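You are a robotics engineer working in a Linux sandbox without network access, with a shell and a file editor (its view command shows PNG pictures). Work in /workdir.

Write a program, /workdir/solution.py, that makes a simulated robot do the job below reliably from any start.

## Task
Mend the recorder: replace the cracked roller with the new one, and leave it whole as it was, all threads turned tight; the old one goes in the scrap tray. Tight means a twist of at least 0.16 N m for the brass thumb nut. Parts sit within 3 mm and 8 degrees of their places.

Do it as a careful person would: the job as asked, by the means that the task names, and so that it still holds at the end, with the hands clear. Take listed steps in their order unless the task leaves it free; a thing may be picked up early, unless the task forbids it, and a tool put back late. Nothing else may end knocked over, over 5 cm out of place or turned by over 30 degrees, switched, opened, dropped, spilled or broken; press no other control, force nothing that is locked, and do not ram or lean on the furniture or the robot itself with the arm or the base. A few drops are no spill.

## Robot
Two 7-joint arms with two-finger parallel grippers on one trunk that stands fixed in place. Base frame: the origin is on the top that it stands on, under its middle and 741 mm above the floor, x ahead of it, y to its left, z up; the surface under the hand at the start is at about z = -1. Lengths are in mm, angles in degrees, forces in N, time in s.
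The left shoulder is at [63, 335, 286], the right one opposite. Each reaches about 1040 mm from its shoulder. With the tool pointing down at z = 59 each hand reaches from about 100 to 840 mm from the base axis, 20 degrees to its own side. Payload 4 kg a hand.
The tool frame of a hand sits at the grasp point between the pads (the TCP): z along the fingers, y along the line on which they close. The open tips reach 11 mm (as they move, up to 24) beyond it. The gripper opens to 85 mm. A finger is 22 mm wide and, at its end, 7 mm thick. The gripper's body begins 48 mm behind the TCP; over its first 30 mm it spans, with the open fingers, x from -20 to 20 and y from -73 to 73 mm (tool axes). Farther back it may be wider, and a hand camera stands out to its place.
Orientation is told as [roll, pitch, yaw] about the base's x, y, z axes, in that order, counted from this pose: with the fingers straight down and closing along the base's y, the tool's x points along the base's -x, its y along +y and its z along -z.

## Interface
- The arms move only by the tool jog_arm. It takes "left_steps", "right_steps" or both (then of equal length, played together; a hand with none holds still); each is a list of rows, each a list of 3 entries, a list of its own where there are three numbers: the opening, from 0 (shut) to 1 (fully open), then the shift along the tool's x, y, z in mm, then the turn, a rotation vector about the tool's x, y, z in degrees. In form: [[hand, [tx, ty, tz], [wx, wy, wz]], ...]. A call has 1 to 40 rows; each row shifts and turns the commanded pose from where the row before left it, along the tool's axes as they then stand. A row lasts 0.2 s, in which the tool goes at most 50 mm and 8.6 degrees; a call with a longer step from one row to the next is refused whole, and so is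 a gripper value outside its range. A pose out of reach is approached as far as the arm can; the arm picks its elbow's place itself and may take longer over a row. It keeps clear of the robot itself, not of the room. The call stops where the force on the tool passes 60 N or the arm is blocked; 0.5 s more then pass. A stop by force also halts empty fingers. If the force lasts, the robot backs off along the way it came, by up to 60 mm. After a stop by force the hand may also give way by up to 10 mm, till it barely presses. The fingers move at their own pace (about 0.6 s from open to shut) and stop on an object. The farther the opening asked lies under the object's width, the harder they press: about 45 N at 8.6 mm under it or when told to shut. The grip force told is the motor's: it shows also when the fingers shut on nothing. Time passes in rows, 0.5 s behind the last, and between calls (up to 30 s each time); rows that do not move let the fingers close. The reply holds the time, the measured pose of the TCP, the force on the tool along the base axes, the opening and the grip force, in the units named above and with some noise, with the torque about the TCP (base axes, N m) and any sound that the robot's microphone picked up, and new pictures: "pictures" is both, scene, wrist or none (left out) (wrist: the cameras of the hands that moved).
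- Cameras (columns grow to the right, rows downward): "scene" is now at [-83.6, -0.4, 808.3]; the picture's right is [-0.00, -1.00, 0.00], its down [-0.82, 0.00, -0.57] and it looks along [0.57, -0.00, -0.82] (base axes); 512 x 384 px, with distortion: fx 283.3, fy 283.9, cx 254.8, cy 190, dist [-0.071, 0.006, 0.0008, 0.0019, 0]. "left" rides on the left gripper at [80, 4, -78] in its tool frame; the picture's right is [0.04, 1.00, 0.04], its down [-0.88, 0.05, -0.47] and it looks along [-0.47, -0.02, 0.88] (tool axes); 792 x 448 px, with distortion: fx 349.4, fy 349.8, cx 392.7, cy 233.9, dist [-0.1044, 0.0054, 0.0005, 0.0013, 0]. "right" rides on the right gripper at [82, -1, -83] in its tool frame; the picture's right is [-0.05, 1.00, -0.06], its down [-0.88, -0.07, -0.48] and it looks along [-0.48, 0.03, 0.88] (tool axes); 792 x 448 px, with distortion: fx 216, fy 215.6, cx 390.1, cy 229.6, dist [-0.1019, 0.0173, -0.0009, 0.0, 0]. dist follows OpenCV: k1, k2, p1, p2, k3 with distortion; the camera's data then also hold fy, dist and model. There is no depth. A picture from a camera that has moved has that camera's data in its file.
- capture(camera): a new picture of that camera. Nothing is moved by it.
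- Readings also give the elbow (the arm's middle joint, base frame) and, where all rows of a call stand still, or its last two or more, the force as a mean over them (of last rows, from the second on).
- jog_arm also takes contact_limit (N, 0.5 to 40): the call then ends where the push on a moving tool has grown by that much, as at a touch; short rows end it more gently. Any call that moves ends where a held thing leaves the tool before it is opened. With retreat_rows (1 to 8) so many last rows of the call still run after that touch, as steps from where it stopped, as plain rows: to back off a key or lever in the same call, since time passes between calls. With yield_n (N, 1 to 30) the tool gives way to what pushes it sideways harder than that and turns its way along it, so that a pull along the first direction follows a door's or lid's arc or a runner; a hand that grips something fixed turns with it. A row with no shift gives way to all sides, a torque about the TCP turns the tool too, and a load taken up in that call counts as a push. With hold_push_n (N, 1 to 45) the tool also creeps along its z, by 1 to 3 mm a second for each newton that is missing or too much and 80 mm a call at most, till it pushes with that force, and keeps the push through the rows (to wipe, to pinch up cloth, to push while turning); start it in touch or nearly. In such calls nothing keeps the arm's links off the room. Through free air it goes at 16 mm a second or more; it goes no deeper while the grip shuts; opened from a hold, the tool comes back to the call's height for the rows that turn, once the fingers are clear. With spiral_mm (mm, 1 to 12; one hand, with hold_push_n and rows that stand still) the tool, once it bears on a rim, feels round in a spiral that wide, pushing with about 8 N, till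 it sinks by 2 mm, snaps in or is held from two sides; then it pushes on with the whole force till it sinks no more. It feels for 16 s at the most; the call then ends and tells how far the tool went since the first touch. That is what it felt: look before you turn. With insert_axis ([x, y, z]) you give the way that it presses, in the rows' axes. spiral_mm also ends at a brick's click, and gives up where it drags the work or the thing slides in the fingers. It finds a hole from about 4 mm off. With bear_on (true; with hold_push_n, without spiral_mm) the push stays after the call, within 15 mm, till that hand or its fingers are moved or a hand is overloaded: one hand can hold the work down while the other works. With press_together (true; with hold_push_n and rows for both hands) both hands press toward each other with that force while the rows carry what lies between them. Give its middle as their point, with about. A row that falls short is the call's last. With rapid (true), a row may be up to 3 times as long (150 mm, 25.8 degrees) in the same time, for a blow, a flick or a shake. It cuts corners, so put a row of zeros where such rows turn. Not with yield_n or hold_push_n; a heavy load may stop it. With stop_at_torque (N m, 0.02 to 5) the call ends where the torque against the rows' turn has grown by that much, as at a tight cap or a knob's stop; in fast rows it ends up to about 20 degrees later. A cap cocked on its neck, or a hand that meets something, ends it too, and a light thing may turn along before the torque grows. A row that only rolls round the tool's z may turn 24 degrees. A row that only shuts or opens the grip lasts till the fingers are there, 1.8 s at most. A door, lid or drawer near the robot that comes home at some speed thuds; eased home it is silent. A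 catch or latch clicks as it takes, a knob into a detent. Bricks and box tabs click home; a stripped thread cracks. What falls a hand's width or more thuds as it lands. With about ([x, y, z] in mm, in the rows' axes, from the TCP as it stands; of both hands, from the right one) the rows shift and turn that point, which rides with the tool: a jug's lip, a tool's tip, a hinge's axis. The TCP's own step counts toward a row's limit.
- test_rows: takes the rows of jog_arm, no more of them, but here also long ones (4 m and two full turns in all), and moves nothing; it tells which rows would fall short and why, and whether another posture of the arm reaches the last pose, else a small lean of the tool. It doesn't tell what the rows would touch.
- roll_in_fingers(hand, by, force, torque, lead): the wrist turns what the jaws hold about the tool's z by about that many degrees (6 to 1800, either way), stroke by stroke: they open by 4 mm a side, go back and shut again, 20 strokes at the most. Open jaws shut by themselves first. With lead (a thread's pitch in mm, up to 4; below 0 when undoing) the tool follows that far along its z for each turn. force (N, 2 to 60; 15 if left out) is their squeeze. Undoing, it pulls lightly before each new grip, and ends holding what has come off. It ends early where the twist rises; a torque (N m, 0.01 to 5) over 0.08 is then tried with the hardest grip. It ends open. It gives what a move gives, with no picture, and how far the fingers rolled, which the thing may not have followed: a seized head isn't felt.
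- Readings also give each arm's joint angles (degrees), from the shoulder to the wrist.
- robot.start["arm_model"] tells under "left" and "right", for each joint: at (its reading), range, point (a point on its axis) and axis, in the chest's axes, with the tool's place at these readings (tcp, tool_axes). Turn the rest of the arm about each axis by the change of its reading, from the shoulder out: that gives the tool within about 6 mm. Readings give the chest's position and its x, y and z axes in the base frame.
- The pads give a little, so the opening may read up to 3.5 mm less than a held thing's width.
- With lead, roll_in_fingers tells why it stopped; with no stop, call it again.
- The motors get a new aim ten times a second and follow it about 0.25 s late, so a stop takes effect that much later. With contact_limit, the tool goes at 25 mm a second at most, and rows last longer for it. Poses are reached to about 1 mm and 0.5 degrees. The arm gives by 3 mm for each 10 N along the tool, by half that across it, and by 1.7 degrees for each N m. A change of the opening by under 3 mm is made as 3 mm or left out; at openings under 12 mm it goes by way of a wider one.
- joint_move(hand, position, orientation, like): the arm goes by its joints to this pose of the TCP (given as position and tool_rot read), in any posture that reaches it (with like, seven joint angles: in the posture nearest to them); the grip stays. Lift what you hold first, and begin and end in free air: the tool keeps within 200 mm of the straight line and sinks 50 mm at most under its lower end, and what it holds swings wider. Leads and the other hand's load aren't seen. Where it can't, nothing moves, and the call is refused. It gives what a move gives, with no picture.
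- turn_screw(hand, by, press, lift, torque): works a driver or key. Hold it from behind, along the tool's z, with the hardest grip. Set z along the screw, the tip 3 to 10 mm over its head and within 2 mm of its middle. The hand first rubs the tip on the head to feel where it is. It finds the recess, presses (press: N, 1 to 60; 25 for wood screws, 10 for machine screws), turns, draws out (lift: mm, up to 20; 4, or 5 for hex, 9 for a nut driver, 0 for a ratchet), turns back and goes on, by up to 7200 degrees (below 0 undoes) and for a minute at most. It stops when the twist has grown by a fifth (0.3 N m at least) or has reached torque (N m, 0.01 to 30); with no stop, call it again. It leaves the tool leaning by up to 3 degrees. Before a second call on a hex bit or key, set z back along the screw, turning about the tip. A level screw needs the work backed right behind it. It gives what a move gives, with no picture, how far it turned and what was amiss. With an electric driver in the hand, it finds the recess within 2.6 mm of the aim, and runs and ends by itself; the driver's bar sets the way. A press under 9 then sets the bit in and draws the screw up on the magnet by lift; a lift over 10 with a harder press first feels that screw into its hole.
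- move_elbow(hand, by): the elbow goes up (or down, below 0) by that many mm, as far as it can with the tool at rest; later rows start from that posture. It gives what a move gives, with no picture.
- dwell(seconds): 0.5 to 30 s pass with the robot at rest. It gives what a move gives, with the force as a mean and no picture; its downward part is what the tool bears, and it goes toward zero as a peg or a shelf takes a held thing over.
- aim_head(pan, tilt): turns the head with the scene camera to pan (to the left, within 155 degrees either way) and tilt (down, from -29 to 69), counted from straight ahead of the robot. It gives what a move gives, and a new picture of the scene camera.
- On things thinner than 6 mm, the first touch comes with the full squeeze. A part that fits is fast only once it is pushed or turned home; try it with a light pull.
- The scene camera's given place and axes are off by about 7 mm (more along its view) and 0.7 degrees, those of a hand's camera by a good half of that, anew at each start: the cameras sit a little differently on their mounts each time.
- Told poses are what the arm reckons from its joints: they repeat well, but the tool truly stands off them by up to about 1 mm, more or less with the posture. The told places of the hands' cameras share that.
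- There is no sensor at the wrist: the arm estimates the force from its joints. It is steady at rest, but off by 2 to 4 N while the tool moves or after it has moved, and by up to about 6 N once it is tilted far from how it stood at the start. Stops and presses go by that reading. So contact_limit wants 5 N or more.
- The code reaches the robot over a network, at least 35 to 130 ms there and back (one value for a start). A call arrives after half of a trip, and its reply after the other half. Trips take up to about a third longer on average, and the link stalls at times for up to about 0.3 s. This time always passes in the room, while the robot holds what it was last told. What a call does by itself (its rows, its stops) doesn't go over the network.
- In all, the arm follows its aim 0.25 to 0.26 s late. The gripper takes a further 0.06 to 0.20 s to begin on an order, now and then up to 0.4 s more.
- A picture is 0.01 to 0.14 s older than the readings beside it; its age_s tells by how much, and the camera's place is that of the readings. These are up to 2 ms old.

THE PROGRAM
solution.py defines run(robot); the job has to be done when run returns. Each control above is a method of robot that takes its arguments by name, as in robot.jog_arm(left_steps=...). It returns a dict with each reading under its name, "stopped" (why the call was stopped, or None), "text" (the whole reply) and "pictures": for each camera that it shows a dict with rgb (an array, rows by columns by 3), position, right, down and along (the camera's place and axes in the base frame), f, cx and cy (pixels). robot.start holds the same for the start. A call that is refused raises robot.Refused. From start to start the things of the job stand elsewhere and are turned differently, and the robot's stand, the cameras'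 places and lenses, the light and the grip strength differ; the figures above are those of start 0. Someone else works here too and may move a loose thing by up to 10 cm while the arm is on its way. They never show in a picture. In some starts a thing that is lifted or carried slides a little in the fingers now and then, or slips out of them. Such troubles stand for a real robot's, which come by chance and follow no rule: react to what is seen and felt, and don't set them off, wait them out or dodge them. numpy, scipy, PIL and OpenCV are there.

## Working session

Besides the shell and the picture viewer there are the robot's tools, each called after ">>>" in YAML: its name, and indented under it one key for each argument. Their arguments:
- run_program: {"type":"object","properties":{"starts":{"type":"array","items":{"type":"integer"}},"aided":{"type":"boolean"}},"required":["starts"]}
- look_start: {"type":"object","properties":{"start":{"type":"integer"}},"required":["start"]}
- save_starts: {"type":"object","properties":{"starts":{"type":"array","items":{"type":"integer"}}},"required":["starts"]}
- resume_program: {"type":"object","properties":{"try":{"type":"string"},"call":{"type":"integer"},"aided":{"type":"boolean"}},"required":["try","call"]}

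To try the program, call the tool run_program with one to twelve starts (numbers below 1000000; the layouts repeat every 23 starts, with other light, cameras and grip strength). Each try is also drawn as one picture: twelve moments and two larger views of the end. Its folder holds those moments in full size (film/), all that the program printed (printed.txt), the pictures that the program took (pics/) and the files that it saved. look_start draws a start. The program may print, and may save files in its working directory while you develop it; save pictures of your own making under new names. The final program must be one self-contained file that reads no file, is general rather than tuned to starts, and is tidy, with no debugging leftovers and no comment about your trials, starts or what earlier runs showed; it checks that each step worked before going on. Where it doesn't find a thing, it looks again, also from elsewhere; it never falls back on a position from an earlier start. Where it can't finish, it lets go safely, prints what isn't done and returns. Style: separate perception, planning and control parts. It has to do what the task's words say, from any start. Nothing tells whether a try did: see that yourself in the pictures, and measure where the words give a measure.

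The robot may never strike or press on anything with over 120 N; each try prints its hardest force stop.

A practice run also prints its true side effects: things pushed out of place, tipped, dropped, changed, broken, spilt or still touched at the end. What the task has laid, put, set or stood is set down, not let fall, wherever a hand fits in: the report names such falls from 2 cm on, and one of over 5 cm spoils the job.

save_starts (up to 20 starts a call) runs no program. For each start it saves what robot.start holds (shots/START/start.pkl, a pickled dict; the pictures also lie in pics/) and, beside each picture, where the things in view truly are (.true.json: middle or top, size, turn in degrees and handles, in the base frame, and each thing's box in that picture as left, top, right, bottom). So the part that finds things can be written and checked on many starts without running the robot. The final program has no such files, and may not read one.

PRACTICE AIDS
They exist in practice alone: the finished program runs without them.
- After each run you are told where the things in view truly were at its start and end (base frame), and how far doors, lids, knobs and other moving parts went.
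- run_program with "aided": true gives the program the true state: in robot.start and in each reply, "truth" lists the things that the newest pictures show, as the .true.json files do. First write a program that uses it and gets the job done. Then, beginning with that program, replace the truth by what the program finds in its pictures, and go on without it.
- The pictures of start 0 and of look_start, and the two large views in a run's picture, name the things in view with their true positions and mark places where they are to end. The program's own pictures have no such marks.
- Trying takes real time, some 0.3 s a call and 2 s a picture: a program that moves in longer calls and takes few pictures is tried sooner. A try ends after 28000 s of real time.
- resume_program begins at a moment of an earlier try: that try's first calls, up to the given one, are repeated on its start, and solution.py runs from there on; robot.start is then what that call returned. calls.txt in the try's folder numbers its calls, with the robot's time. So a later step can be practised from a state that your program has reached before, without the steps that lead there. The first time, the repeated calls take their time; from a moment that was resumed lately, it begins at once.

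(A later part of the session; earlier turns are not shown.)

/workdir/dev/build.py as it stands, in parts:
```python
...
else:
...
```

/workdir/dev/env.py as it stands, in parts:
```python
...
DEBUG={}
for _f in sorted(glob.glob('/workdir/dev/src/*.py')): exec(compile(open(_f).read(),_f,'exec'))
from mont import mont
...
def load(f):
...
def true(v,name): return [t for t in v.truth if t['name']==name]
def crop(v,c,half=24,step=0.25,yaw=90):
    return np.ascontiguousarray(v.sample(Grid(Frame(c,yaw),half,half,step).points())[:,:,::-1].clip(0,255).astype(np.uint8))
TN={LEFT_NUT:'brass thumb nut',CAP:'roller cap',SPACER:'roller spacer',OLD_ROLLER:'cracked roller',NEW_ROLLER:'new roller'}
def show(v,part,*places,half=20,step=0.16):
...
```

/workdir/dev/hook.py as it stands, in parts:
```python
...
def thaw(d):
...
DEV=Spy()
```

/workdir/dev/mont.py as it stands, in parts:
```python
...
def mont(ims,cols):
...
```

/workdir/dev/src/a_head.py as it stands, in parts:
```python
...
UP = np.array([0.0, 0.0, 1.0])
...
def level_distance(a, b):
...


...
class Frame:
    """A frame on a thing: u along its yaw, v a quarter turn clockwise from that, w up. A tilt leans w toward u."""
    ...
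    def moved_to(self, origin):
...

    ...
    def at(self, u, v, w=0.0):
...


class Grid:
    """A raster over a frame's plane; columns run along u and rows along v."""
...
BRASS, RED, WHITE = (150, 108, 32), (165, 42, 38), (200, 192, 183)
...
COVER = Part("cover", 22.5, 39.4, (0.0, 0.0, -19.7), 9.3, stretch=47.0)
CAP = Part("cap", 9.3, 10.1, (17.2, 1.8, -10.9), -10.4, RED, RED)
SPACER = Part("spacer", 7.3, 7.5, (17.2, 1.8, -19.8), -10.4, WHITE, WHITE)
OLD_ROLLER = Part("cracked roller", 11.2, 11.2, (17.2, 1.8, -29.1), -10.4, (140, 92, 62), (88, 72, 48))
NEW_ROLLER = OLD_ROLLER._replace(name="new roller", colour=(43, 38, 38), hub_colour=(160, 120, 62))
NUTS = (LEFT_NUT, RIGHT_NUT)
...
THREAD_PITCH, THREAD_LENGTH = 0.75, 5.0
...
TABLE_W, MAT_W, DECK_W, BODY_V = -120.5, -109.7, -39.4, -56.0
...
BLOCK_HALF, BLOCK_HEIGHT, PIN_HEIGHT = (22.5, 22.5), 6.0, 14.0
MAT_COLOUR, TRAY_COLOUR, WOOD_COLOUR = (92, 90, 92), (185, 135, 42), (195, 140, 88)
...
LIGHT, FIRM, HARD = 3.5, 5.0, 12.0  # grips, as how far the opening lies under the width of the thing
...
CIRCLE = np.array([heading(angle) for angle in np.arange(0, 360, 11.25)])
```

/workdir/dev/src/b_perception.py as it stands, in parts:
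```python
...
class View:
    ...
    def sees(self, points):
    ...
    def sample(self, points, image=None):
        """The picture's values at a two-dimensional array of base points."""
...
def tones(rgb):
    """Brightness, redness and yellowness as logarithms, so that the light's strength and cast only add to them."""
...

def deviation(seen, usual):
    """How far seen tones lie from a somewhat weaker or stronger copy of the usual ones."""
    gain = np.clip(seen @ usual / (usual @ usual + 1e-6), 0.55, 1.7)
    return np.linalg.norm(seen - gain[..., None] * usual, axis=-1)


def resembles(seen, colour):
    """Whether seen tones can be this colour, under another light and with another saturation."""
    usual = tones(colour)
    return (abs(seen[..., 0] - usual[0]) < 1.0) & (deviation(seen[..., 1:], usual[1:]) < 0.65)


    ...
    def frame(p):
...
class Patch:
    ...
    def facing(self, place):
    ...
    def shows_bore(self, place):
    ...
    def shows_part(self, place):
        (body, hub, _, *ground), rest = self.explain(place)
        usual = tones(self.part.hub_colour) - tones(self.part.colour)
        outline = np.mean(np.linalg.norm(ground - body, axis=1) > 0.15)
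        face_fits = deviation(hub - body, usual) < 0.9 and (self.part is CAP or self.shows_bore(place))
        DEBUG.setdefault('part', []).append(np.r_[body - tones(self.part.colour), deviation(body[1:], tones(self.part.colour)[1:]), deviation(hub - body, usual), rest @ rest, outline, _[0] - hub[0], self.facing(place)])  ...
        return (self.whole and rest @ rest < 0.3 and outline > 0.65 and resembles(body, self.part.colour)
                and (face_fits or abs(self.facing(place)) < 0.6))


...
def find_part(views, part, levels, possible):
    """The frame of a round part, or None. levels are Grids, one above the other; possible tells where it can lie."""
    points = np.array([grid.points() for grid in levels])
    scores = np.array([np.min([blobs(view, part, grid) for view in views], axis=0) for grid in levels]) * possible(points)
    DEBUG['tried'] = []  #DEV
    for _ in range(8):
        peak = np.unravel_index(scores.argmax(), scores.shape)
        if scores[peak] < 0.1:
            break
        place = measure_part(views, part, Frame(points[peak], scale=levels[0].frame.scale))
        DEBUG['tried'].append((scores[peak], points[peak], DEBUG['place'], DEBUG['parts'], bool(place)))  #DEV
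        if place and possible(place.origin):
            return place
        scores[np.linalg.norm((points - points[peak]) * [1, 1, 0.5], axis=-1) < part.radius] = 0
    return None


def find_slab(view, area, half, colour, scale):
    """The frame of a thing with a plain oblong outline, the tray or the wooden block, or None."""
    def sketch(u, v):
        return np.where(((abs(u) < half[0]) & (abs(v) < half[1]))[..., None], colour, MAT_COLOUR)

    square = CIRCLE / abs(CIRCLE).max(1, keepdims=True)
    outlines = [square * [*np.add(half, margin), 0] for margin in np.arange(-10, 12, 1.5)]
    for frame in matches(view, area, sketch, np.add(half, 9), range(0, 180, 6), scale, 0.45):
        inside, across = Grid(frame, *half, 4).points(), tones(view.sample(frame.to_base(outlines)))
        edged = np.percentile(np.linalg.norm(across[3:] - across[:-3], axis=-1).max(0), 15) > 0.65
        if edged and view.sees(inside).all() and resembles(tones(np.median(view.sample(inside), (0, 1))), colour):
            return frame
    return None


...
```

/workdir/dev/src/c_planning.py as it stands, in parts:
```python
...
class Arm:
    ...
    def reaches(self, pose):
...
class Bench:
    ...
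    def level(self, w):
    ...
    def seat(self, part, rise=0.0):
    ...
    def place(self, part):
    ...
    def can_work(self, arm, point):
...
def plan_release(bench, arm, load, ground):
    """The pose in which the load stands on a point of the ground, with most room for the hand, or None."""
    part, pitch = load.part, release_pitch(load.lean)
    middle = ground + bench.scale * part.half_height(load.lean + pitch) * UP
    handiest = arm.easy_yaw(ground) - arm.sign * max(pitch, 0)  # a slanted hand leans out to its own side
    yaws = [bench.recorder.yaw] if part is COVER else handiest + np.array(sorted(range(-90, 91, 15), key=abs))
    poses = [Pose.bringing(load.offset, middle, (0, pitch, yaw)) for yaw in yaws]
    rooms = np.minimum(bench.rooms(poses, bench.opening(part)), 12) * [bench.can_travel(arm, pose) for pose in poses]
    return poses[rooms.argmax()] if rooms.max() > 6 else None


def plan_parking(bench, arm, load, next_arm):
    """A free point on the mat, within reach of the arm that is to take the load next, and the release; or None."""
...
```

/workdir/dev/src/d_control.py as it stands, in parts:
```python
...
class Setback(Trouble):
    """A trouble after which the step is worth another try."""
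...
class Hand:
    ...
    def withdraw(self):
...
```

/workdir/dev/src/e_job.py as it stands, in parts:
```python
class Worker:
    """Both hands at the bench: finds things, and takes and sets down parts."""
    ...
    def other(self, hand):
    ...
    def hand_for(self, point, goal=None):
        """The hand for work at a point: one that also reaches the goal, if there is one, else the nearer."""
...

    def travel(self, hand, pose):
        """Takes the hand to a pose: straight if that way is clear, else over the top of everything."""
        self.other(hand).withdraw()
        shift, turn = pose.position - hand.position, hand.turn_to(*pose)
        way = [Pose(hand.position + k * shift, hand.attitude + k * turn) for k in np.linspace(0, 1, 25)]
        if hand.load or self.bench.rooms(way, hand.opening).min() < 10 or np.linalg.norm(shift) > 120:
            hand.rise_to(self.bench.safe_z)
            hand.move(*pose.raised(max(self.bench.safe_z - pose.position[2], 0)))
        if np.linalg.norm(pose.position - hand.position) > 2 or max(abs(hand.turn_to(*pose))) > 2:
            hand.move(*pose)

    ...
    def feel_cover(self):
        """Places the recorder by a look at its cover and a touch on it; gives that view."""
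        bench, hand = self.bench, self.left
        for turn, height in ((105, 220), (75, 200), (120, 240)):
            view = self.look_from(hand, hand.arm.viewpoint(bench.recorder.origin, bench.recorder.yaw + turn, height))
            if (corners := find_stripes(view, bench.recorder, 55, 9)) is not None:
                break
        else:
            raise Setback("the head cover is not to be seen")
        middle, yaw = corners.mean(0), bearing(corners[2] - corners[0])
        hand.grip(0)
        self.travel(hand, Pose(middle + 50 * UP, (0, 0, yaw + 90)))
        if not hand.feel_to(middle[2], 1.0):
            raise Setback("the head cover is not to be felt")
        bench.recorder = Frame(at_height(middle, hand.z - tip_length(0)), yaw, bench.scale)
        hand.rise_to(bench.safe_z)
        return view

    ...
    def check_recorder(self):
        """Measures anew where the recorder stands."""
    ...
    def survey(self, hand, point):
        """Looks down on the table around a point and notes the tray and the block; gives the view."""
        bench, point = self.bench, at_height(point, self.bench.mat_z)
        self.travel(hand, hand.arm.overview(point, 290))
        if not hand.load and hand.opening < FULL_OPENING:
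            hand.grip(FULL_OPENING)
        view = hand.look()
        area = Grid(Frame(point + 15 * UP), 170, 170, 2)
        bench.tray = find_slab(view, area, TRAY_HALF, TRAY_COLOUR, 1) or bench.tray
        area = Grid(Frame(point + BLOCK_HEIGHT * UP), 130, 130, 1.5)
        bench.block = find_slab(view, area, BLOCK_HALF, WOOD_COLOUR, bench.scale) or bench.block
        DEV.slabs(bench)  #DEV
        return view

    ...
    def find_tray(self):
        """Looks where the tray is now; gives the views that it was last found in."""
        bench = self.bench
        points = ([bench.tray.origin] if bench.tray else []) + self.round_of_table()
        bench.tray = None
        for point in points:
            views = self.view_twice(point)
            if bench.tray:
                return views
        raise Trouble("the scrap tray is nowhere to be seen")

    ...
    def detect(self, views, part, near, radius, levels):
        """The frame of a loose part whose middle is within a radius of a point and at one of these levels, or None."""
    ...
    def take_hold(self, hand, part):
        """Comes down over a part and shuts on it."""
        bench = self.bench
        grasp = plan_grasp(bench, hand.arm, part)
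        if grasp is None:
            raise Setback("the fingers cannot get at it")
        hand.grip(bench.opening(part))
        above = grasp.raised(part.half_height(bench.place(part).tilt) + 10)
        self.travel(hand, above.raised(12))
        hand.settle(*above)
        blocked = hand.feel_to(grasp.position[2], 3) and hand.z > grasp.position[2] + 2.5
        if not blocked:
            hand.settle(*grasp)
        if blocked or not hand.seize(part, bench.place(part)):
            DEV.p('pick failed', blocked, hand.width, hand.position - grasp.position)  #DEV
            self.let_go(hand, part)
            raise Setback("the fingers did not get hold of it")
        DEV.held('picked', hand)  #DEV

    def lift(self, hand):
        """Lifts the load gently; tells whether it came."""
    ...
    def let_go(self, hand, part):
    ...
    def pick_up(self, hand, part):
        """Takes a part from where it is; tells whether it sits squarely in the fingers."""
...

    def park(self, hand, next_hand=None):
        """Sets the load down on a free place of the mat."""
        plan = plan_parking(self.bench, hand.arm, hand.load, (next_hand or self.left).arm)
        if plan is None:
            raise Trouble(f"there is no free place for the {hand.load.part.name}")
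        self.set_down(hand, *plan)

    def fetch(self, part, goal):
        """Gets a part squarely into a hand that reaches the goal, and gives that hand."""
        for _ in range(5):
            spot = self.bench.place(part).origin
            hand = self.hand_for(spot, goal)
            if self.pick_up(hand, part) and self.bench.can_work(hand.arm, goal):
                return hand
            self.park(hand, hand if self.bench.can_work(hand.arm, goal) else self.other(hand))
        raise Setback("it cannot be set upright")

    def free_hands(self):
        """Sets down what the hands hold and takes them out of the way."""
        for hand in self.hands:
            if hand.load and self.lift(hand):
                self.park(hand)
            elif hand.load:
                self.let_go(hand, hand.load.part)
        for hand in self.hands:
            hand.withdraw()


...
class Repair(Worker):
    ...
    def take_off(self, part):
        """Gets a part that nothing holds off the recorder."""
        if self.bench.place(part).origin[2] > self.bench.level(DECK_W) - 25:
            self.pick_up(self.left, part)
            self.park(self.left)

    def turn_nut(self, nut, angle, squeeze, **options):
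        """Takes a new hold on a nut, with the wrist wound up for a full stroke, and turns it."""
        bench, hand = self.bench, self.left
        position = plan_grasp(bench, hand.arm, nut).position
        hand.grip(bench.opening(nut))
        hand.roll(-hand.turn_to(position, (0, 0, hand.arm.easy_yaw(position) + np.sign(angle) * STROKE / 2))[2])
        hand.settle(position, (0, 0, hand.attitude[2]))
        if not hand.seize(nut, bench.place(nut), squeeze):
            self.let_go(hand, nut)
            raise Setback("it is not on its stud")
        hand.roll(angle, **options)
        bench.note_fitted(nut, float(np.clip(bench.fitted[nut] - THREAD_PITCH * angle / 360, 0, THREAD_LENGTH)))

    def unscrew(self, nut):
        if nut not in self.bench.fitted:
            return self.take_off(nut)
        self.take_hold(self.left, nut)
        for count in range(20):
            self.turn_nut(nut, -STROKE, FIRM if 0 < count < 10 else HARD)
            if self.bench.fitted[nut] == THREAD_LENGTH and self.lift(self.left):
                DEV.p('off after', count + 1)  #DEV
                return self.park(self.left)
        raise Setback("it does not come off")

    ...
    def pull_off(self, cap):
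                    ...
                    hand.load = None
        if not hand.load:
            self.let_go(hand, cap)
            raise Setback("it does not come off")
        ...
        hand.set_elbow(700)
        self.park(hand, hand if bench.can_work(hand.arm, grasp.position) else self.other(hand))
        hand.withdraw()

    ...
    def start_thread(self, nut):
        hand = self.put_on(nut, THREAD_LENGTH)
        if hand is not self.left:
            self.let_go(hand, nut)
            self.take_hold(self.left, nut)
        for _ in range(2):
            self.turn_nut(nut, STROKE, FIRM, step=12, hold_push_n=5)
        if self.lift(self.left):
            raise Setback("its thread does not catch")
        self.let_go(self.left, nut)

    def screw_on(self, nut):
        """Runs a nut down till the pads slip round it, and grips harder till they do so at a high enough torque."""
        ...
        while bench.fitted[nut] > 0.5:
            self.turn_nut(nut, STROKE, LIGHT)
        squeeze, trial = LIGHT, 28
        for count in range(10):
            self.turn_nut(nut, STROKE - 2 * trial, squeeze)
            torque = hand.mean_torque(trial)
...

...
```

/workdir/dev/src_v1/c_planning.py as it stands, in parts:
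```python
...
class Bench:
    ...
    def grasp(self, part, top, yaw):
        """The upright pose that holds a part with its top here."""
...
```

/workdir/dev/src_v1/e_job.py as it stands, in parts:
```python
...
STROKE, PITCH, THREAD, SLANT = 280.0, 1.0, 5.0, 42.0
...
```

View /workdir/tmp/m.png

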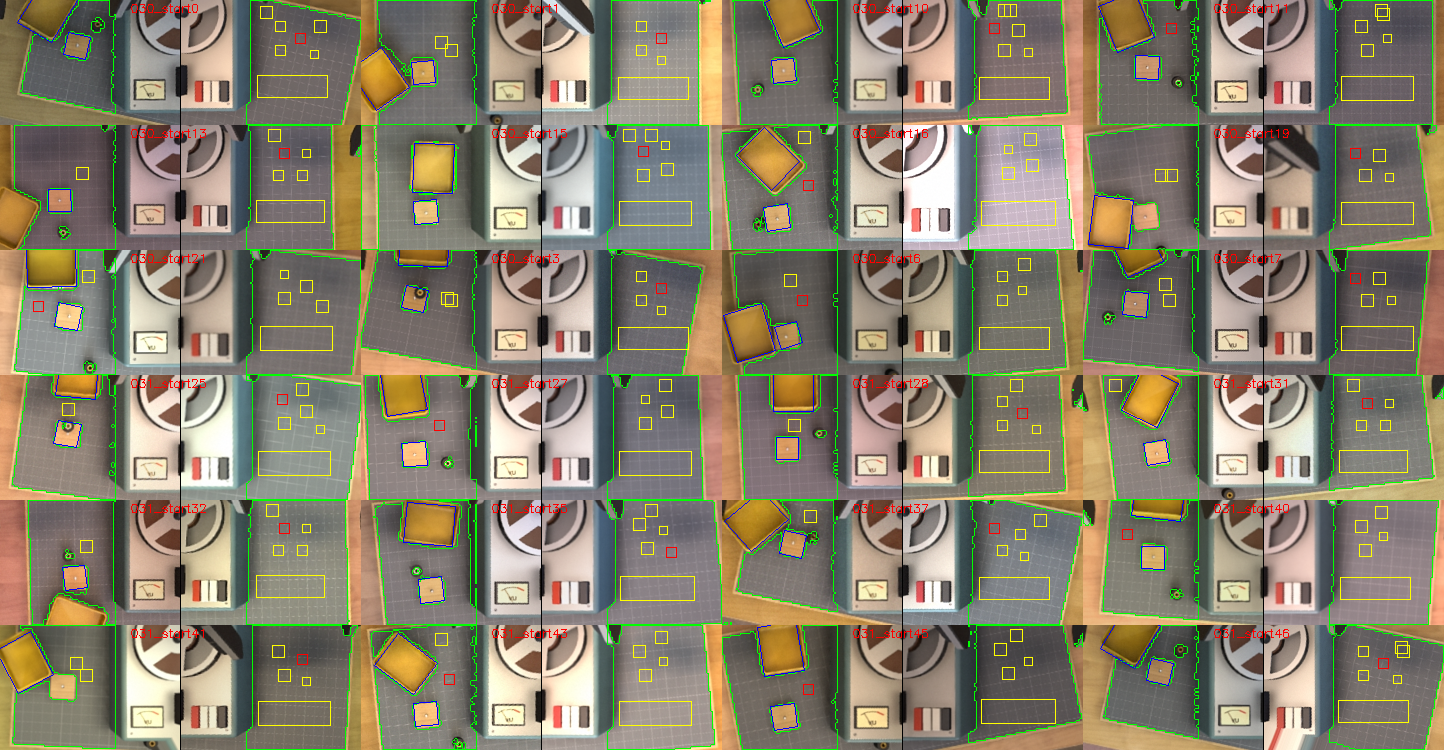

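```bash
cd /workdir && python - <<'EOF'
def sub(p,*pairs):
    p='/workdir/dev/src/'+p; s=open(p).read()
    for a,b in zip(pairs[::2],pairs[1::2]):
        assert s.count(a)==1,(s.count(a),a); s=s.replace(a,b)
    open(p,'w').write(s)
open('/workdir/dev/ed.py','w').write('''def sub(p,*pairs):
    p='/workdir/dev/src/'+p; s=open(p).read()
    for a,b in zip(pairs[::2],pairs[1::2]):
        assert s.count(a)==1,(s.count(a),a); s=s.replace(a,b)
    open(p,'w').write(s)
''')
sub('b_perception.py','''def find_slab(view, area, half, colour, scale):
    """The frame of a thing with a plain oblong outline, the tray or the wooden block, or None."""''','''def find_slab(view, area, half, colour, edged):
    """The frame of a plain oblong thing, of whose outline so many percent show as an edge, or None."""''',
'''range(0, 180, 6), scale, 0.45)''','''range(0, 180, 6), area.frame.scale, 0.45)''',
'''        edged = np.percentile(np.linalg.norm(across[3:] - across[:-3], axis=-1).max(0), 15) > 0.65
        if edged and view.sees(inside).all() and resembles(tones(np.median(view.sample(inside), (0, 1))), colour):
''','''        edges = np.linalg.norm(across[3:] - across[:-3], axis=-1).max(0)
        if (np.percentile(edges, 100 - edged) > 0.65 and view.sees(inside).all()
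                and resembles(tones(np.median(view.sample(inside), (0, 1))), colour)):
''')
sub('c_planning.py','''    yaws = [bench.recorder.yaw] if part is COVER else handiest + np.array(sorted(range(-90, 91, 15), key=abs))
''','''    turns = sorted((turn for turn in range(-90, 91, 15) if abs(turn) + pitch < 95), key=abs)
    yaws = [bench.recorder.yaw] if part is COVER else handiest + np.array(turns)
''')
sub('e_job.py',"TRAY_HALF, TRAY_COLOUR, 1)","TRAY_HALF, TRAY_COLOUR, 85)",
"Grid(Frame(point + BLOCK_HEIGHT * UP), 130","Grid(bench.recorder.moved_to(point + BLOCK_HEIGHT * UP), 130",
"WOOD_COLOUR, bench.scale)","WOOD_COLOUR, 65)",
'''    def travel(self''','''    def hand_at(self, point):
        """The hand for fine work at a point: the left one, by which the recorder is measured, if it reaches."""
        return self.left if self.bench.can_work(self.left.arm, point) else self.hand_for(point)

    def travel(self''',
'''        bench, hand = self.bench, self.left
        top = bench.seat(part).at(0, 0, part.height / 2)
        pose =''','''        bench = self.bench
        top = bench.seat(part).at(0, 0, part.height / 2)
        hand, pose = self.hand_at(top),''',
'''        if self.bench.place(part).origin[2] > self.bench.level(DECK_W) - 25:
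            self.pick_up(self.left, part)
            self.park(self.left)
''','''        spot = self.bench.place(part).origin
        if spot[2] > self.bench.level(DECK_W) - 25:
            self.pick_up(hand := self.hand_at(spot), part)
            self.park(hand)
''',
"def turn_nut(self, nut,","def turn_nut(self, hand, nut,",
'''        bench, hand = self.bench, self.left
        position = plan''','''        bench = self.bench
        position = plan''',
'''        self.take_hold(self.left, nut)
        for count in range(20):
            self.turn_nut(nut, -STROKE, FIRM if 0 < count < 10 else HARD)
            if self.bench.fitted[nut] == THREAD_LENGTH and self.lift(self.left):
                DEV.p('off after', count + 1)  #DEV
                return self.park(self.left)
''','''        hand = self.hand_at(self.bench.seat(nut).origin)
        self.take_hold(hand, nut)
        for count in range(20):
            self.turn_nut(hand, nut, -STROKE, FIRM if 0 < count < 10 else HARD)
            if self.bench.fitted[nut] == THREAD_LENGTH and self.lift(hand):
                DEV.p('off after', count + 1)  #DEV
                return self.park(hand)
''',
'''        if hand is not self.left:
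            self.let_go(hand, nut)
            self.take_hold(self.left, nut)
        for _ in range(2):
            self.turn_nut(nut, STROKE, FIRM, step=12, hold_push_n=5)
        if self.lift(self.left):
            raise Setback("its thread does not catch")
        self.let_go(self.left, nut)
''','''        for _ in range(2):
            self.turn_nut(hand, nut, STROKE, FIRM, step=12, hold_push_n=5)
        if self.lift(hand):
            raise Setback("its thread does not catch")
        self.let_go(hand, nut)
        hand.withdraw()
''',
'''        bench, hand = self.bench, self.left
        if bench.fitted.get(nut, THREAD_LENGTH) > THREAD_LENGTH - 1:
            self.start_thread(nut)
            hand.withdraw()
''','''        bench, hand = self.bench, self.hand_at(self.bench.seat(nut).origin)
        if bench.fitted.get(nut, THREAD_LENGTH) > THREAD_LENGTH - 1:
            self.start_thread(nut)
''',
"self.turn_nut(nut, STROKE, LIGHT)","self.turn_nut(hand, nut, STROKE, LIGHT)",
"self.turn_nut(nut, STROKE - 2","self.turn_nut(hand, nut, STROKE - 2",
'''    def park(self, hand, next_hand=None):
        """Sets the load down on a free place of the mat."""
        plan = plan_parking(self.bench, hand.arm, hand.load, (next_hand or self.left).arm)
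''','''    def park(self, hand, goal=None):
        """Sets the load down on the mat, where a hand can take it that reaches its goal, or else its seat."""
        goal = self.bench.seat(hand.load.part).origin if goal is None else goal
        next_hand = hand if self.bench.can_work(hand.arm, goal) else self.other(hand)
        plan = plan_parking(self.bench, hand.arm, hand.load, next_hand.arm)
''',
"            self.park(hand, hand if self.bench.can_work(hand.arm, goal) else self.other(hand))\n","            self.park(hand, goal)\n",
"        self.park(hand, hand if bench.can_work(hand.arm, grasp.position) else self.other(hand))\n","        self.park(hand)\n",
# posture resets after winding the wrist
'''                return self.park(hand)
        raise Setback("it does not come off")''','''                self.park(hand)
                return hand.withdraw()
        raise Setback("it does not come off")''',
'''        self.let_go(hand, part)
        self.check_recorder()
        rise =''','''        self.let_go(hand, part)
        hand.withdraw()
        self.check_recorder()
        rise =''')
EOF
cat > tmp/w2.py <<'EOF'
exec(open('/workdir/dev/env.py').read())
import re
from multiprocessing import Pool
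P={p.name:p for p in (*NUTS,CAP,SPACER,OLD_ROLLER,NEW_ROLLER,COVER)}
jobs=[]
for d in sorted(glob.glob('runs/030*')+glob.glob('runs/028*')):
    fs=sorted(glob.glob(d+'/v*.pkl'))
    for l in open(d+'/notes.txt'):
        m=re.match(r'(\d+) \d+ found (.*?) one',l)
        if m and m[2] in P:
            i=[k for k,f in enumerate(fs) if int(f.split('/v')[1][:4])==int(m[1])][0]; jobs.append((fs[i-1:i+1],m[2]))
for f in sorted(glob.glob('runs/031*/drop*.pkl')):
    d=pickle.load(open(f,'rb')); fs=[g for g in sorted(glob.glob(os.path.dirname(f)+'/v*.pkl')) if d['n0']<int(g.split('/v')[1][:4])<=d['n1']]
    if len(fs)>=4: jobs.append((fs[-2:],d['part']))
def work(j):
    vs=[load(f) for f in j[0]]; part=P[j[1]]; w=Worker.__new__(Worker); w.bench=b=thaw(vs[0].d['state'])
    b.loose={p:F.moved_to(F.at(0,0,-p.height/2)) for p,F in b.loose.items()}
    DEV.truth=vs[1].truth; t=DEV.true(part,b.loose[part].origin); c=np.array(t['centre']); t0=time.time()
    g=c+np.random.uniform(-3,3,3)
    pl=w.detect(vs,part,g,45,g[2]+np.array([-6,0,6]))
    s=f'{j[0][0][5:28]} {part.name:10s} {pl and pl.origin-c} {pl and round(pl.tilt)}/{t["tilt"]} {time.time()-t0:.1f}s'
    bad=not pl or abs(pl.tilt-t['tilt'])>5 or level_distance(pl.origin,c)>1.3
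    if part is COVER: return part.name,bad,s,None,pl and pl.origin-c
    tr=DEBUG['tried']
    if bad or len(tr)>1: s+=''.join(f'\n    {x[0]:.2f} {x[1]-c} {x[2].origin-c} {x[2].tilt:.0f} {x[3][0]} {x[3][1]}' for x in tr[:2]); bad=True
    return part.name,bad,s,np.c_[tr[-1][3],[tr[-1][0]]*2] if pl else None,pl and pl.origin-c
with Pool(2) as p: R=p.map(work,jobs)
print(len(R)); print('\n'.join(r[2] for r in R if r[1]))
for n in P:
    E=np.array([r[4] for r in R if r[0]==n and r[4] is not None]); A=[r[3] for r in R if r[0]==n and r[3] is not None]
    if len(E): print(n,len(E),E.mean(0),E.std(0))
    if A: print('   ',np.vstack(A).min(0),np.vstack(A).max(0))
EOF
export OMP_NUM_THREADS=1 OPENBLAS_NUM_THREADS=1; time python tmp/w2.py | sed 's/  */ /g'
```

```text
78
028_start0/v0349_right. new roller [ 0.88 -0.19 -0.17] 0/0 1.3s
 0.74 [ 25.85 -36.9 7.08] [ 27.31 -36.81 15.45] 92 [ 2.39 0.19 0.75 0.76 1.04 0.04 1. -0.18 -0.1 ] [ 1.63 0.22 0.78 0.79 1.23 0.05 1. 0.12 -0.07]
 0.65 [2.21 1.41 1.08] [ 0.88 -0.19 -0.17] 0 [-0.29 -0.19 0.02 0.1 0.47 0.14 1. -2.57 0.97] [-0.36 -0.25 -0.08 0.18 0.12 0.14 0.89 -1.86 0.86]
028_start0/v0576_left.p left nut [-1.39 -0.05 -1.47] 0/0 0.7s
 1.00 [0.04 0.05 2.6 ] [-1.39 -0.05 -1.47] 0 [ 0.12 0.09 0.08 0.06 0.05 0.07 1. -1.26 0.97] [-0.49 -0.15 -0.39 0.03 0.12 0.1 1. -1.31 0.85]
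028_start16/v0354_right new roller [-42.93 42.36 -1.11] 76/16 0.8s
 0.74 [-34.94 35.28 4.48] [-42.93 42.36 -1.11] 76 [ 0.42 -0.11 0.09 0.09 0.8 0.25 0.78 0. 0.45] [-0.3 -0.02 0.14 0.14 0.59 0.15 0.94 -0.1 0.44]
030_start11/v0309_right new roller [-0.63 -0.25 -2.37] 0/0 1.8s
 0.78 [-39.73 -41.31 4.71] [-44.46 -45.16 0.46] 42 [ 1.05 0.37 0.67 0.7 0.87 0.11 0.61 -0.01 0.74] [ 0.77 0.39 0.65 0.7 0.85 0.1 0.61 -0.01 0.57]
 0.75 [-20.41 -42.64 4.71] [-19.61 -44.52 4.64] 65 [0.95 0.37 0.63 0.67 0.89 0.05 0.61 0.03 0.39] [ 0.74 0.4 0.67 0.71 0.98 0.04 0.56 -0.02 0.17]
030_start11/v0410_left. cover [-0.38 -1.25 0.21] 0/0 1.4s
030_start11/v0436_left. left nut [-0.84 -1.05 -1.35] 0/0 0.6s
 1.00 [ 2.59 -2.88 7.46] [-0.84 -1.05 -1.35] 0 [-0.18 0.08 -0.58 0.24 0.05 0.08 1. -1.25 0.97] [-0.34 -0.11 -0.85 0.13 0.12 0.1 1. -1.28 0.85]
030_start11/v0511_left. right nut [-1.41 -0.83 -1.44] 0/0 0.7s
 0.99 [-1.02 0.83 4.37] [-1.41 -0.83 -1.44] 0 [-0.21 0.08 -0.57 0.24 0.05 0.08 1. -1.55 0.97] [-0.42 -0.09 -0.84 0.15 0.19 0.11 1. -1.38 0.85]
031_start32/v0316_left. spacer [-0.26 0.21 -0.39] 0/0 1.0s
 0.55 [25.83 -5.12 8.97] [23.39 -6.4 6.48] 125 [-0.83 0.1 0.31 0.25 0.18 0.21 0.94 0.15 -0.71] [-0.75 0.07 0.23 0.17 0.28 0.2 0.94 -0. -0.46]
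 0.53 [ 1.84 -0.26 2.97] [-0.26 0.21 -0.39] 0 [ 0.24 -0.05 0.18 0.16 0.08 0.11 1. -1.1 0.97] [ 0.26 -0.07 0.13 0.13 0.12 0.06 1. -0.83 0.97]
031_start32/v0338_left. cap None None/180 1.3s
 0.12 [ 9.48 -0.34 -4.5 ] [16.9 -2.64 -7.29] 43 [ 1. -2.33 0.27 1.26 0.06 0.08 0.72 -0.03 0.63] [ 1.11 -2.35 0.27 1.28 0.07 0.1 0.83 0. 0.79]
 0.12 [ 6.4 -9.51 -4.5 ] [ 9.07 -14.8 -5.47] 0 [ 0.93 -2.33 0.29 1.26 0.01 0.07 0.72 -0.01 0.99] [ 0.95 -2.34 0.29 1.27 0.03 0.08 0.89 0. 0.98]
left nut 26 [-0.68 0.03 -1.1 ] [0.35 0.26 0.45]
 [-0.49 -0.18 -1.07 0.01 0.01 0.06 1. -1.58 0.84 0.99] [ 0.51 0.27 0.1 0.35 0.24 0.14 1. -0.94 0.98 1. ]
right nut 6 [-0.74 -0.17 -1.51] [0.48 0.37 0.32]
 [-0.45 -0.17 -0.84 0.01 0.05 0.07 1. -1.69 0.84 0.99] [ 0.18 0.27 0.04 0.33 0.25 0.14 1. -1.04 0.98 1. ]
cap 11 [-0.26 -0.02 -1.34] [0.38 0.34 0.44]
 [-0.22 -0.74 -0.49 0. 0.04 0.02 1. -0.02 0.84 0.99] [0.55 0.07 0.23 0.47 0.27 0.05 1. 0.06 0.98 1. ]
spacer 10 [ 0.23 -0.09 -0.68] [0.35 0.49 0.26]
 [-0.13 -0.13 -0.12 0.03 0.04 0.03 1. -1.74 0.84 0.53] [ 0.38 0.19 0.24 0.17 0.21 0.15 1. -0.65 0.98 0.82]
cracked roller 1 [-0.38 -0.19 -0.84] [0. 0. 0.]
 [-0.26 -0.14 -0.21 0.06 0.15 0.06 1. -1.07 0.86 0.89] [-0.12 -0.05 -0.14 0.07 0.25 0.07 1. -0.87 0.97 0.89]
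new roller 14 [-3.32 3.16 -0.71] [11. 10.88 0.93]
 [-0.6 -0.25 -0.08 0.02 0.07 0.07 0.78 -2.67 0.44 0.65] [0.42 0.12 0.25 0.25 0.8 0.25 1. 0. 0.97 0.89]
cover 9 [-0.15 -0.29 0.18] [0.2 0.52 0.42]
real	0m30.251s
user	0m56.933s
sys	0m0.267s
```

```bash
cd /workdir && cat > tmp/w3.py <<'EOF'
exec(open('/workdir/dev/env.py').read())
ims=[]
for f,n,o in (('runs/028_start16/v0354_right.pkl','new roller',[-43,42,-1]),('runs/031_start32/v0338_left.pkl','roller cap',[0,0,0]),('runs/031_start32/v0316_left.pkl','roller spacer',[0,0,0])):
    fs=sorted(glob.glob(os.path.dirname(f)+'/v*.pkl')); i=fs.index(f)
    c=np.add((true(load(fs[i+1]),n))[0]['centre'],o)
    for g in fs[i:i+2]:
        v=load(g); ims.append(crop(v,c,60,.5))
cv2.imwrite('tmp/m.png',mont(ims,6))
EOF
python tmp/w3.py
```

```text
(no output)
```

View /workdir/tmp/m.png

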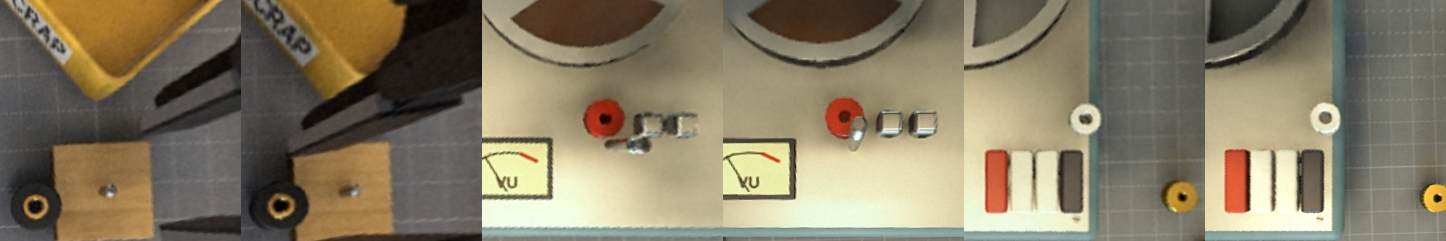

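```bash
cd /workdir && cat > tmp/w3.py <<'EOF'
exec(open('/workdir/dev/env.py').read())
v=load('runs/031_start32/v0338_left.pkl'); c=np.array(true(v,'roller cap')[0]['centre'])
px=v.sample((c+5*UP+6*CIRCLE[::8])[None])[0]; print(px,tones(px),tones(RED),deviation(tones(px)[:,1:],tones(RED)[1:]))
EOF
python tmp/w3.py
```

```text
[[148.38  43.37  20.38]
 [132.39  32.22  14.  ]
 [152.66  35.63  12.6 ]
 [174.94  47.97  21.  ]] [[4.07 2.23 1.19]
 [3.86 2.5  1.21]
 [3.91 2.61 1.5 ]
 [4.16 2.37 1.31]] [4.2  2.48 0.17] [1.03 1.04 1.32 1.15]
```

```bash
cd /workdir && python - <<'EOF'
exec(open('dev/ed.py').read())
sub('b_perception.py','''def deviation(seen, usual):''','''def tints(seen):
    """The redness and yellowness of tones as shares of their brightness, which a dark channel does not blow up."""
    red, blue = np.exp(seen[..., 1:2] / 2), np.exp(-seen[..., 2:] / 2)
    return 6 * np.concatenate([red - 1, 1 - blue], -1) / (red + 1 + blue)


def deviation(seen, usual):''',
"(deviation(seen[..., 1:], usual[1:]) < 0.65)","(deviation(tints(seen), tints(usual)) < 0.7)",
'''        outline = np.mean(np.linalg.norm(ground - body, axis=1) > 0.15)
        face_fits = deviation(hub - body, usual) < 0.9 and (self.part is CAP or self.shows_bore(place))
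''','''        outline = np.mean(np.linalg.norm(ground - body, axis=1) > 0.15)
''',
"deviation(body[1:], tones(self.part.colour)[1:])","deviation(tints(body), tints(tones(self.part.colour)))",
'''        return (self.whole and rest @ rest < 0.3 and outline > 0.65 and resembles(body, self.part.colour)
                and (face_fits or abs(self.facing(place)) < 0.6))
''','''        if not (self.whole and resembles(body, self.part.colour)):
            return False
        if abs(self.facing(place)) < 0.6:  # seen from the side it has only its outline to show
            return rest @ rest < 0.18 and outline > 0.9
        return (rest @ rest < 0.3 and outline > 0.65 and deviation(hub - body, usual) < 0.9
                and (self.part is CAP or self.shows_bore(place)))
''')
EOF
export OMP_NUM_THREADS=1 OPENBLAS_NUM_THREADS=1; python tmp/w2.py | sed 's/  */ /g' | grep -v 'nut \[' | grep -v '^ 1.00'; python dev/build.py
```

```text
78
028_start16/v0354_right new roller [ 0.35 -2.23 -0.56] 0/16 2.3s
 0.78 [-37.92 39.09 5.43] [-39.1 33.26 16.3 ] 74 [ 0.54 -0.13 0.07 0.08 0.79 0.16 0.89 -0.05 0.49] [-0.52 -0.01 0.13 0.13 0.63 0.24 1. 0.12 0.47]
 0.71 [-8.4 1.79 -0.57] [ -1.19 7.25 -15.57] 0 [0.27 0.09 0.43 0.39 1.16 0.56 1. 0.66 0.95] [-0.19 -0.06 0.14 0.13 0.31 0.27 0.94 -2.99 0.85]
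030_start11/v0410_left. cover [-0.38 -1.25 0.2 ] 0/0 1.6s
031_start32/v0316_left. spacer [-0.26 0.21 -0.4 ] 0/0 1.0s
 0.54 [35.95 -0.25 3.55] [38.3 -3.27 0.34] 69 [ 0.06 0.1 0.27 0.19 0.44 0.27 0.94 -0.15 0.18] [-1.23 0.11 0.27 0.2 0.19 0.2 0.94 0.38 0.45]
 0.53 [ 2.36 -0.17 3.55] [-0.26 0.21 -0.4 ] 0 [ 0.24 -0.05 0.18 0.15 0.08 0.11 1. -1.1 0.97] [ 0.26 -0.07 0.13 0.13 0.12 0.06 1. -0.83 0.97]
left nut 26 [-0.68 0.03 -1.09] [0.34 0.26 0.45]
 [-0.49 -0.18 -1.07 0.02 0.01 0.06 1. -1.58 0.84 0.99] [ 0.51 0.27 0.1 0.4 0.24 0.14 1. -0.94 0.98 1. ]
right nut 6 [-0.74 -0.17 -1.5 ] [0.49 0.37 0.33]
 [-0.45 -0.17 -0.84 0.02 0.05 0.07 1. -1.68 0.84 1. ] [ 0.18 0.27 0.04 0.39 0.25 0.14 1. -1.04 0.98 1. ]
cap 12 [-0.32 -0.01 -1.18] [0.4 0.32 0.67]
 [-0.22 -0.91 -0.49 0.01 0.04 0.02 1. -1.25 0.84 0.99] [0.55 0.07 0.94 0.47 0.64 0.24 1. 0.06 0.98 1. ]
spacer 10 [ 0.23 -0.09 -0.68] [0.35 0.49 0.26]
 [-0.13 -0.13 -0.12 0.04 0.04 0.03 1. -1.74 0.84 0.53] [ 0.38 0.19 0.24 0.16 0.21 0.15 1. -0.65 0.98 0.84]
cracked roller 1 [-0.37 -0.19 -0.84] [0. 0. 0.]
 [-0.26 -0.14 -0.21 0.03 0.15 0.06 1. -1.07 0.86 0.89] [-0.12 -0.05 -0.14 0.04 0.25 0.07 1. -0.87 0.97 0.89]
new roller 14 [-0.23 -0.03 -0.67] [0.65 0.69 0.92]
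 [-0.6 -0.25 -0.08 0.02 0.07 0.07 0.89 -2.67 0.84 0.67] [ 0.38 0.12 0.25 0.24 0.63 0.2 1. -1.36 0.97 0.9 ]
cover 9 [-0.15 -0.28 0.17] [0.2 0.52 0.43]
1600 lines
```

```bash
cd /workdir && python - <<'EOF'
exec(open('dev/ed.py').read())
sub('b_perception.py','''    DEBUG['tried'] = []  #DEV
''','''    DEBUG['tried'] = []  #DEV
    lying = None  # a part on its side is told less surely, so it counts only if there is no other
''','''        if place and possible(place.origin):
            return place
''','''        if place and possible(place.origin):
            if abs(place.axes[2, 2]) > 0.7:
                return place
            lying = lying or place
''','''< part.radius] = 0
    return None
''','''< part.radius] = 0
    return lying
''')
EOF
python dev/build.py
```

```text
1603 lines
```

>>> run_program:
  starts: [15,13]
  aided: true

```text
start 15: the program ran to its end; ended at 1564 s after 946 calls; force stops 0; side effects: none; picture: runs/032_start15/film.png
truly, at the start (base frame, mm): new roller middle [634.0, -91.0, 17.0], turned -167.0 degrees; head cover middle [517.0, -5.0, 104.0], turned 87.0 degrees; brass thumb nut middle [514.0, -59.0, 130.0], turned 87.0 degrees; brass thumb nut middle [520.0, 48.0, 130.0], turned 87.0 degrees; reel scrap top [435.0, -219.0, 15.0], turned 174.0 degrees; scrap tray middle [435.0, -219.0, 22.0], turned 174.0 degrees; recorder leaflet middle [214.0, -32.0, 129.0], turned 93.0 degrees; reel tape recorder middle [457.0, -2.0, 72.0], turned 87.0 degrees; recorder project board middle [500.0, 0.0, 12.0], turned 88.0 degrees; tour t-shirt middle [263.0, -478.0, 34.0], its own corners (two of the hem, then the upper outer ends) [[241.0, -417.0, 1.0], [286.0, -470.0, 1.0], [248.0, -583.0, 1.0],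 [223.0, -501.0, 0.0]], the middle of its top edge [241.0, -493.0, 76.0], 17% lying open
truly, at the end (base frame, mm): head cover middle [518.0, -6.0, 104.0], turned 86.0 degrees; brass thumb nut middle [514.0, -60.0, 130.0], turned 74.0 degrees; brass thumb nut middle [521.0, 48.0, 130.0], turned -92.0 degrees; cracked roller middle [437.0, -220.0, 21.0], turned -11.0 degrees; reel scrap top [435.0, -219.0, 15.0], turned 174.0 degrees; red patch plug middle [415.0, 440.0, 6.0], turned 55.0 degrees; red patch plug middle [425.0, 488.0, 6.0], turned -52.0 degrees; orange patch plug middle [369.0, 446.0, 6.0], turned -10.0 degrees; tour t-shirt middle [263.0, -478.0, 34.0], its own corners (two of the hem, then the upper outer ends) [[241.0, -417.0, 1.0], [286.0, -470.0, 1.0], [248.0, -583.0, 1.0], [223.0, -501.0, 0.0]], the middle of its top edge [241.0, -493.0, 76.0], 17% lying open; orange patch plug middle [333.0, 447.0, 6.0], turned -167.0 degrees; red patch lead middle [438.0, 561.0, 5.0]; orange patch lead middle [354.0, 555.0, 2.0]; scrap tray middle [435.0, -219.0, 22.0], turned 174.0 degrees
The new roller is in, the recorder is whole again and the cracked roller is in the scrap tray.

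start 13: the program ran to its end; ended at 1024 s after 517 calls; force stops 0; side effects: none; picture: runs/032_start13/film.png
truly, at the start (base frame, mm): new roller middle [627.0, -152.0, 14.0], turned -44.0 degrees; head cover middle [552.0, 78.0, 97.0], turned 94.0 degrees; brass thumb nut middle [556.0, 26.0, 123.0], turned 94.0 degrees; brass thumb nut middle [548.0, 130.0, 123.0], turned 94.0 degrees; reel scrap top [606.0, -256.0, 12.0], turned 158.0 degrees; scrap tray middle [606.0, -256.0, 19.0], turned 158.0 degrees; reel tape recorder middle [495.0, 73.0, 67.0], turned 94.0 degrees; tour t-shirt middle [345.0, -446.0, 32.0], its own corners (two of the hem, then the upper outer ends) [[315.0, -388.0, -1.0], [367.0, -434.0, -1.0], [344.0, -552.0, -1.0], [309.0, -474.0, -2.0]], the middle of its top edge [325.0, -463.0, 74.0], 17% lying open; recorder leaflet middle [200.0, -19.0, 121.0], turned 89.0 degrees; recorder project board middle [517.0, 59.0, 9.0], turned 95.0 degrees
truly, at the end (base frame, mm): new roller middle [627.0, -152.0, 14.0], turned -44.0 degrees; roller spacer middle [436.0, 322.0, 12.0], turned 13.0 degrees; head cover middle [552.0, 298.0, 28.0], turned 94.0 degrees; roller cap middle [438.0, 276.0, 13.0], turned 123.0 degrees; brass thumb nut middle [479.0, 316.0, 15.0], turned -60.0 degrees; brass thumb nut middle [483.0, 268.0, 15.0], turned 63.0 degrees; cracked roller middle [606.0, -254.0, 18.0], turned 98.0 degrees; reel scrap top [607.0, -256.0, 12.0], turned 158.0 degrees; tour t-shirt middle [345.0, -446.0, 32.0], its own corners (two of the hem, then the upper outer ends) [[315.0, -388.0, -1.0], [367.0, -434.0, -1.0], [344.0, -552.0, -1.0], [309.0, -474.0, -2.0]], the middle of its top edge [325.0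, -463.0, 74.0], 17% lying open; red patch plug middle [399.0, 474.0, 4.0], turned -147.0 degrees; red patch plug middle [410.0, 522.0, 4.0], turned -122.0 degrees; orange patch plug middle [327.0, 485.0, 4.0], turned 5.0 degrees; orange patch plug middle [292.0, 481.0, 4.0], turned -160.0 degrees; red patch lead middle [309.0, 547.0, 5.0]; orange patch lead middle [299.0, 591.0, 0.0]; scrap tray middle [607.0, -256.0, 19.0], turned 158.0 degrees
Could not fit the new roller: the left hand fell short of its goal (out of reach). Not done: fit the new roller, fit the spacer, press on the cap, fit the cover, screw on the left nut, screw on the right nut, free hands.
```

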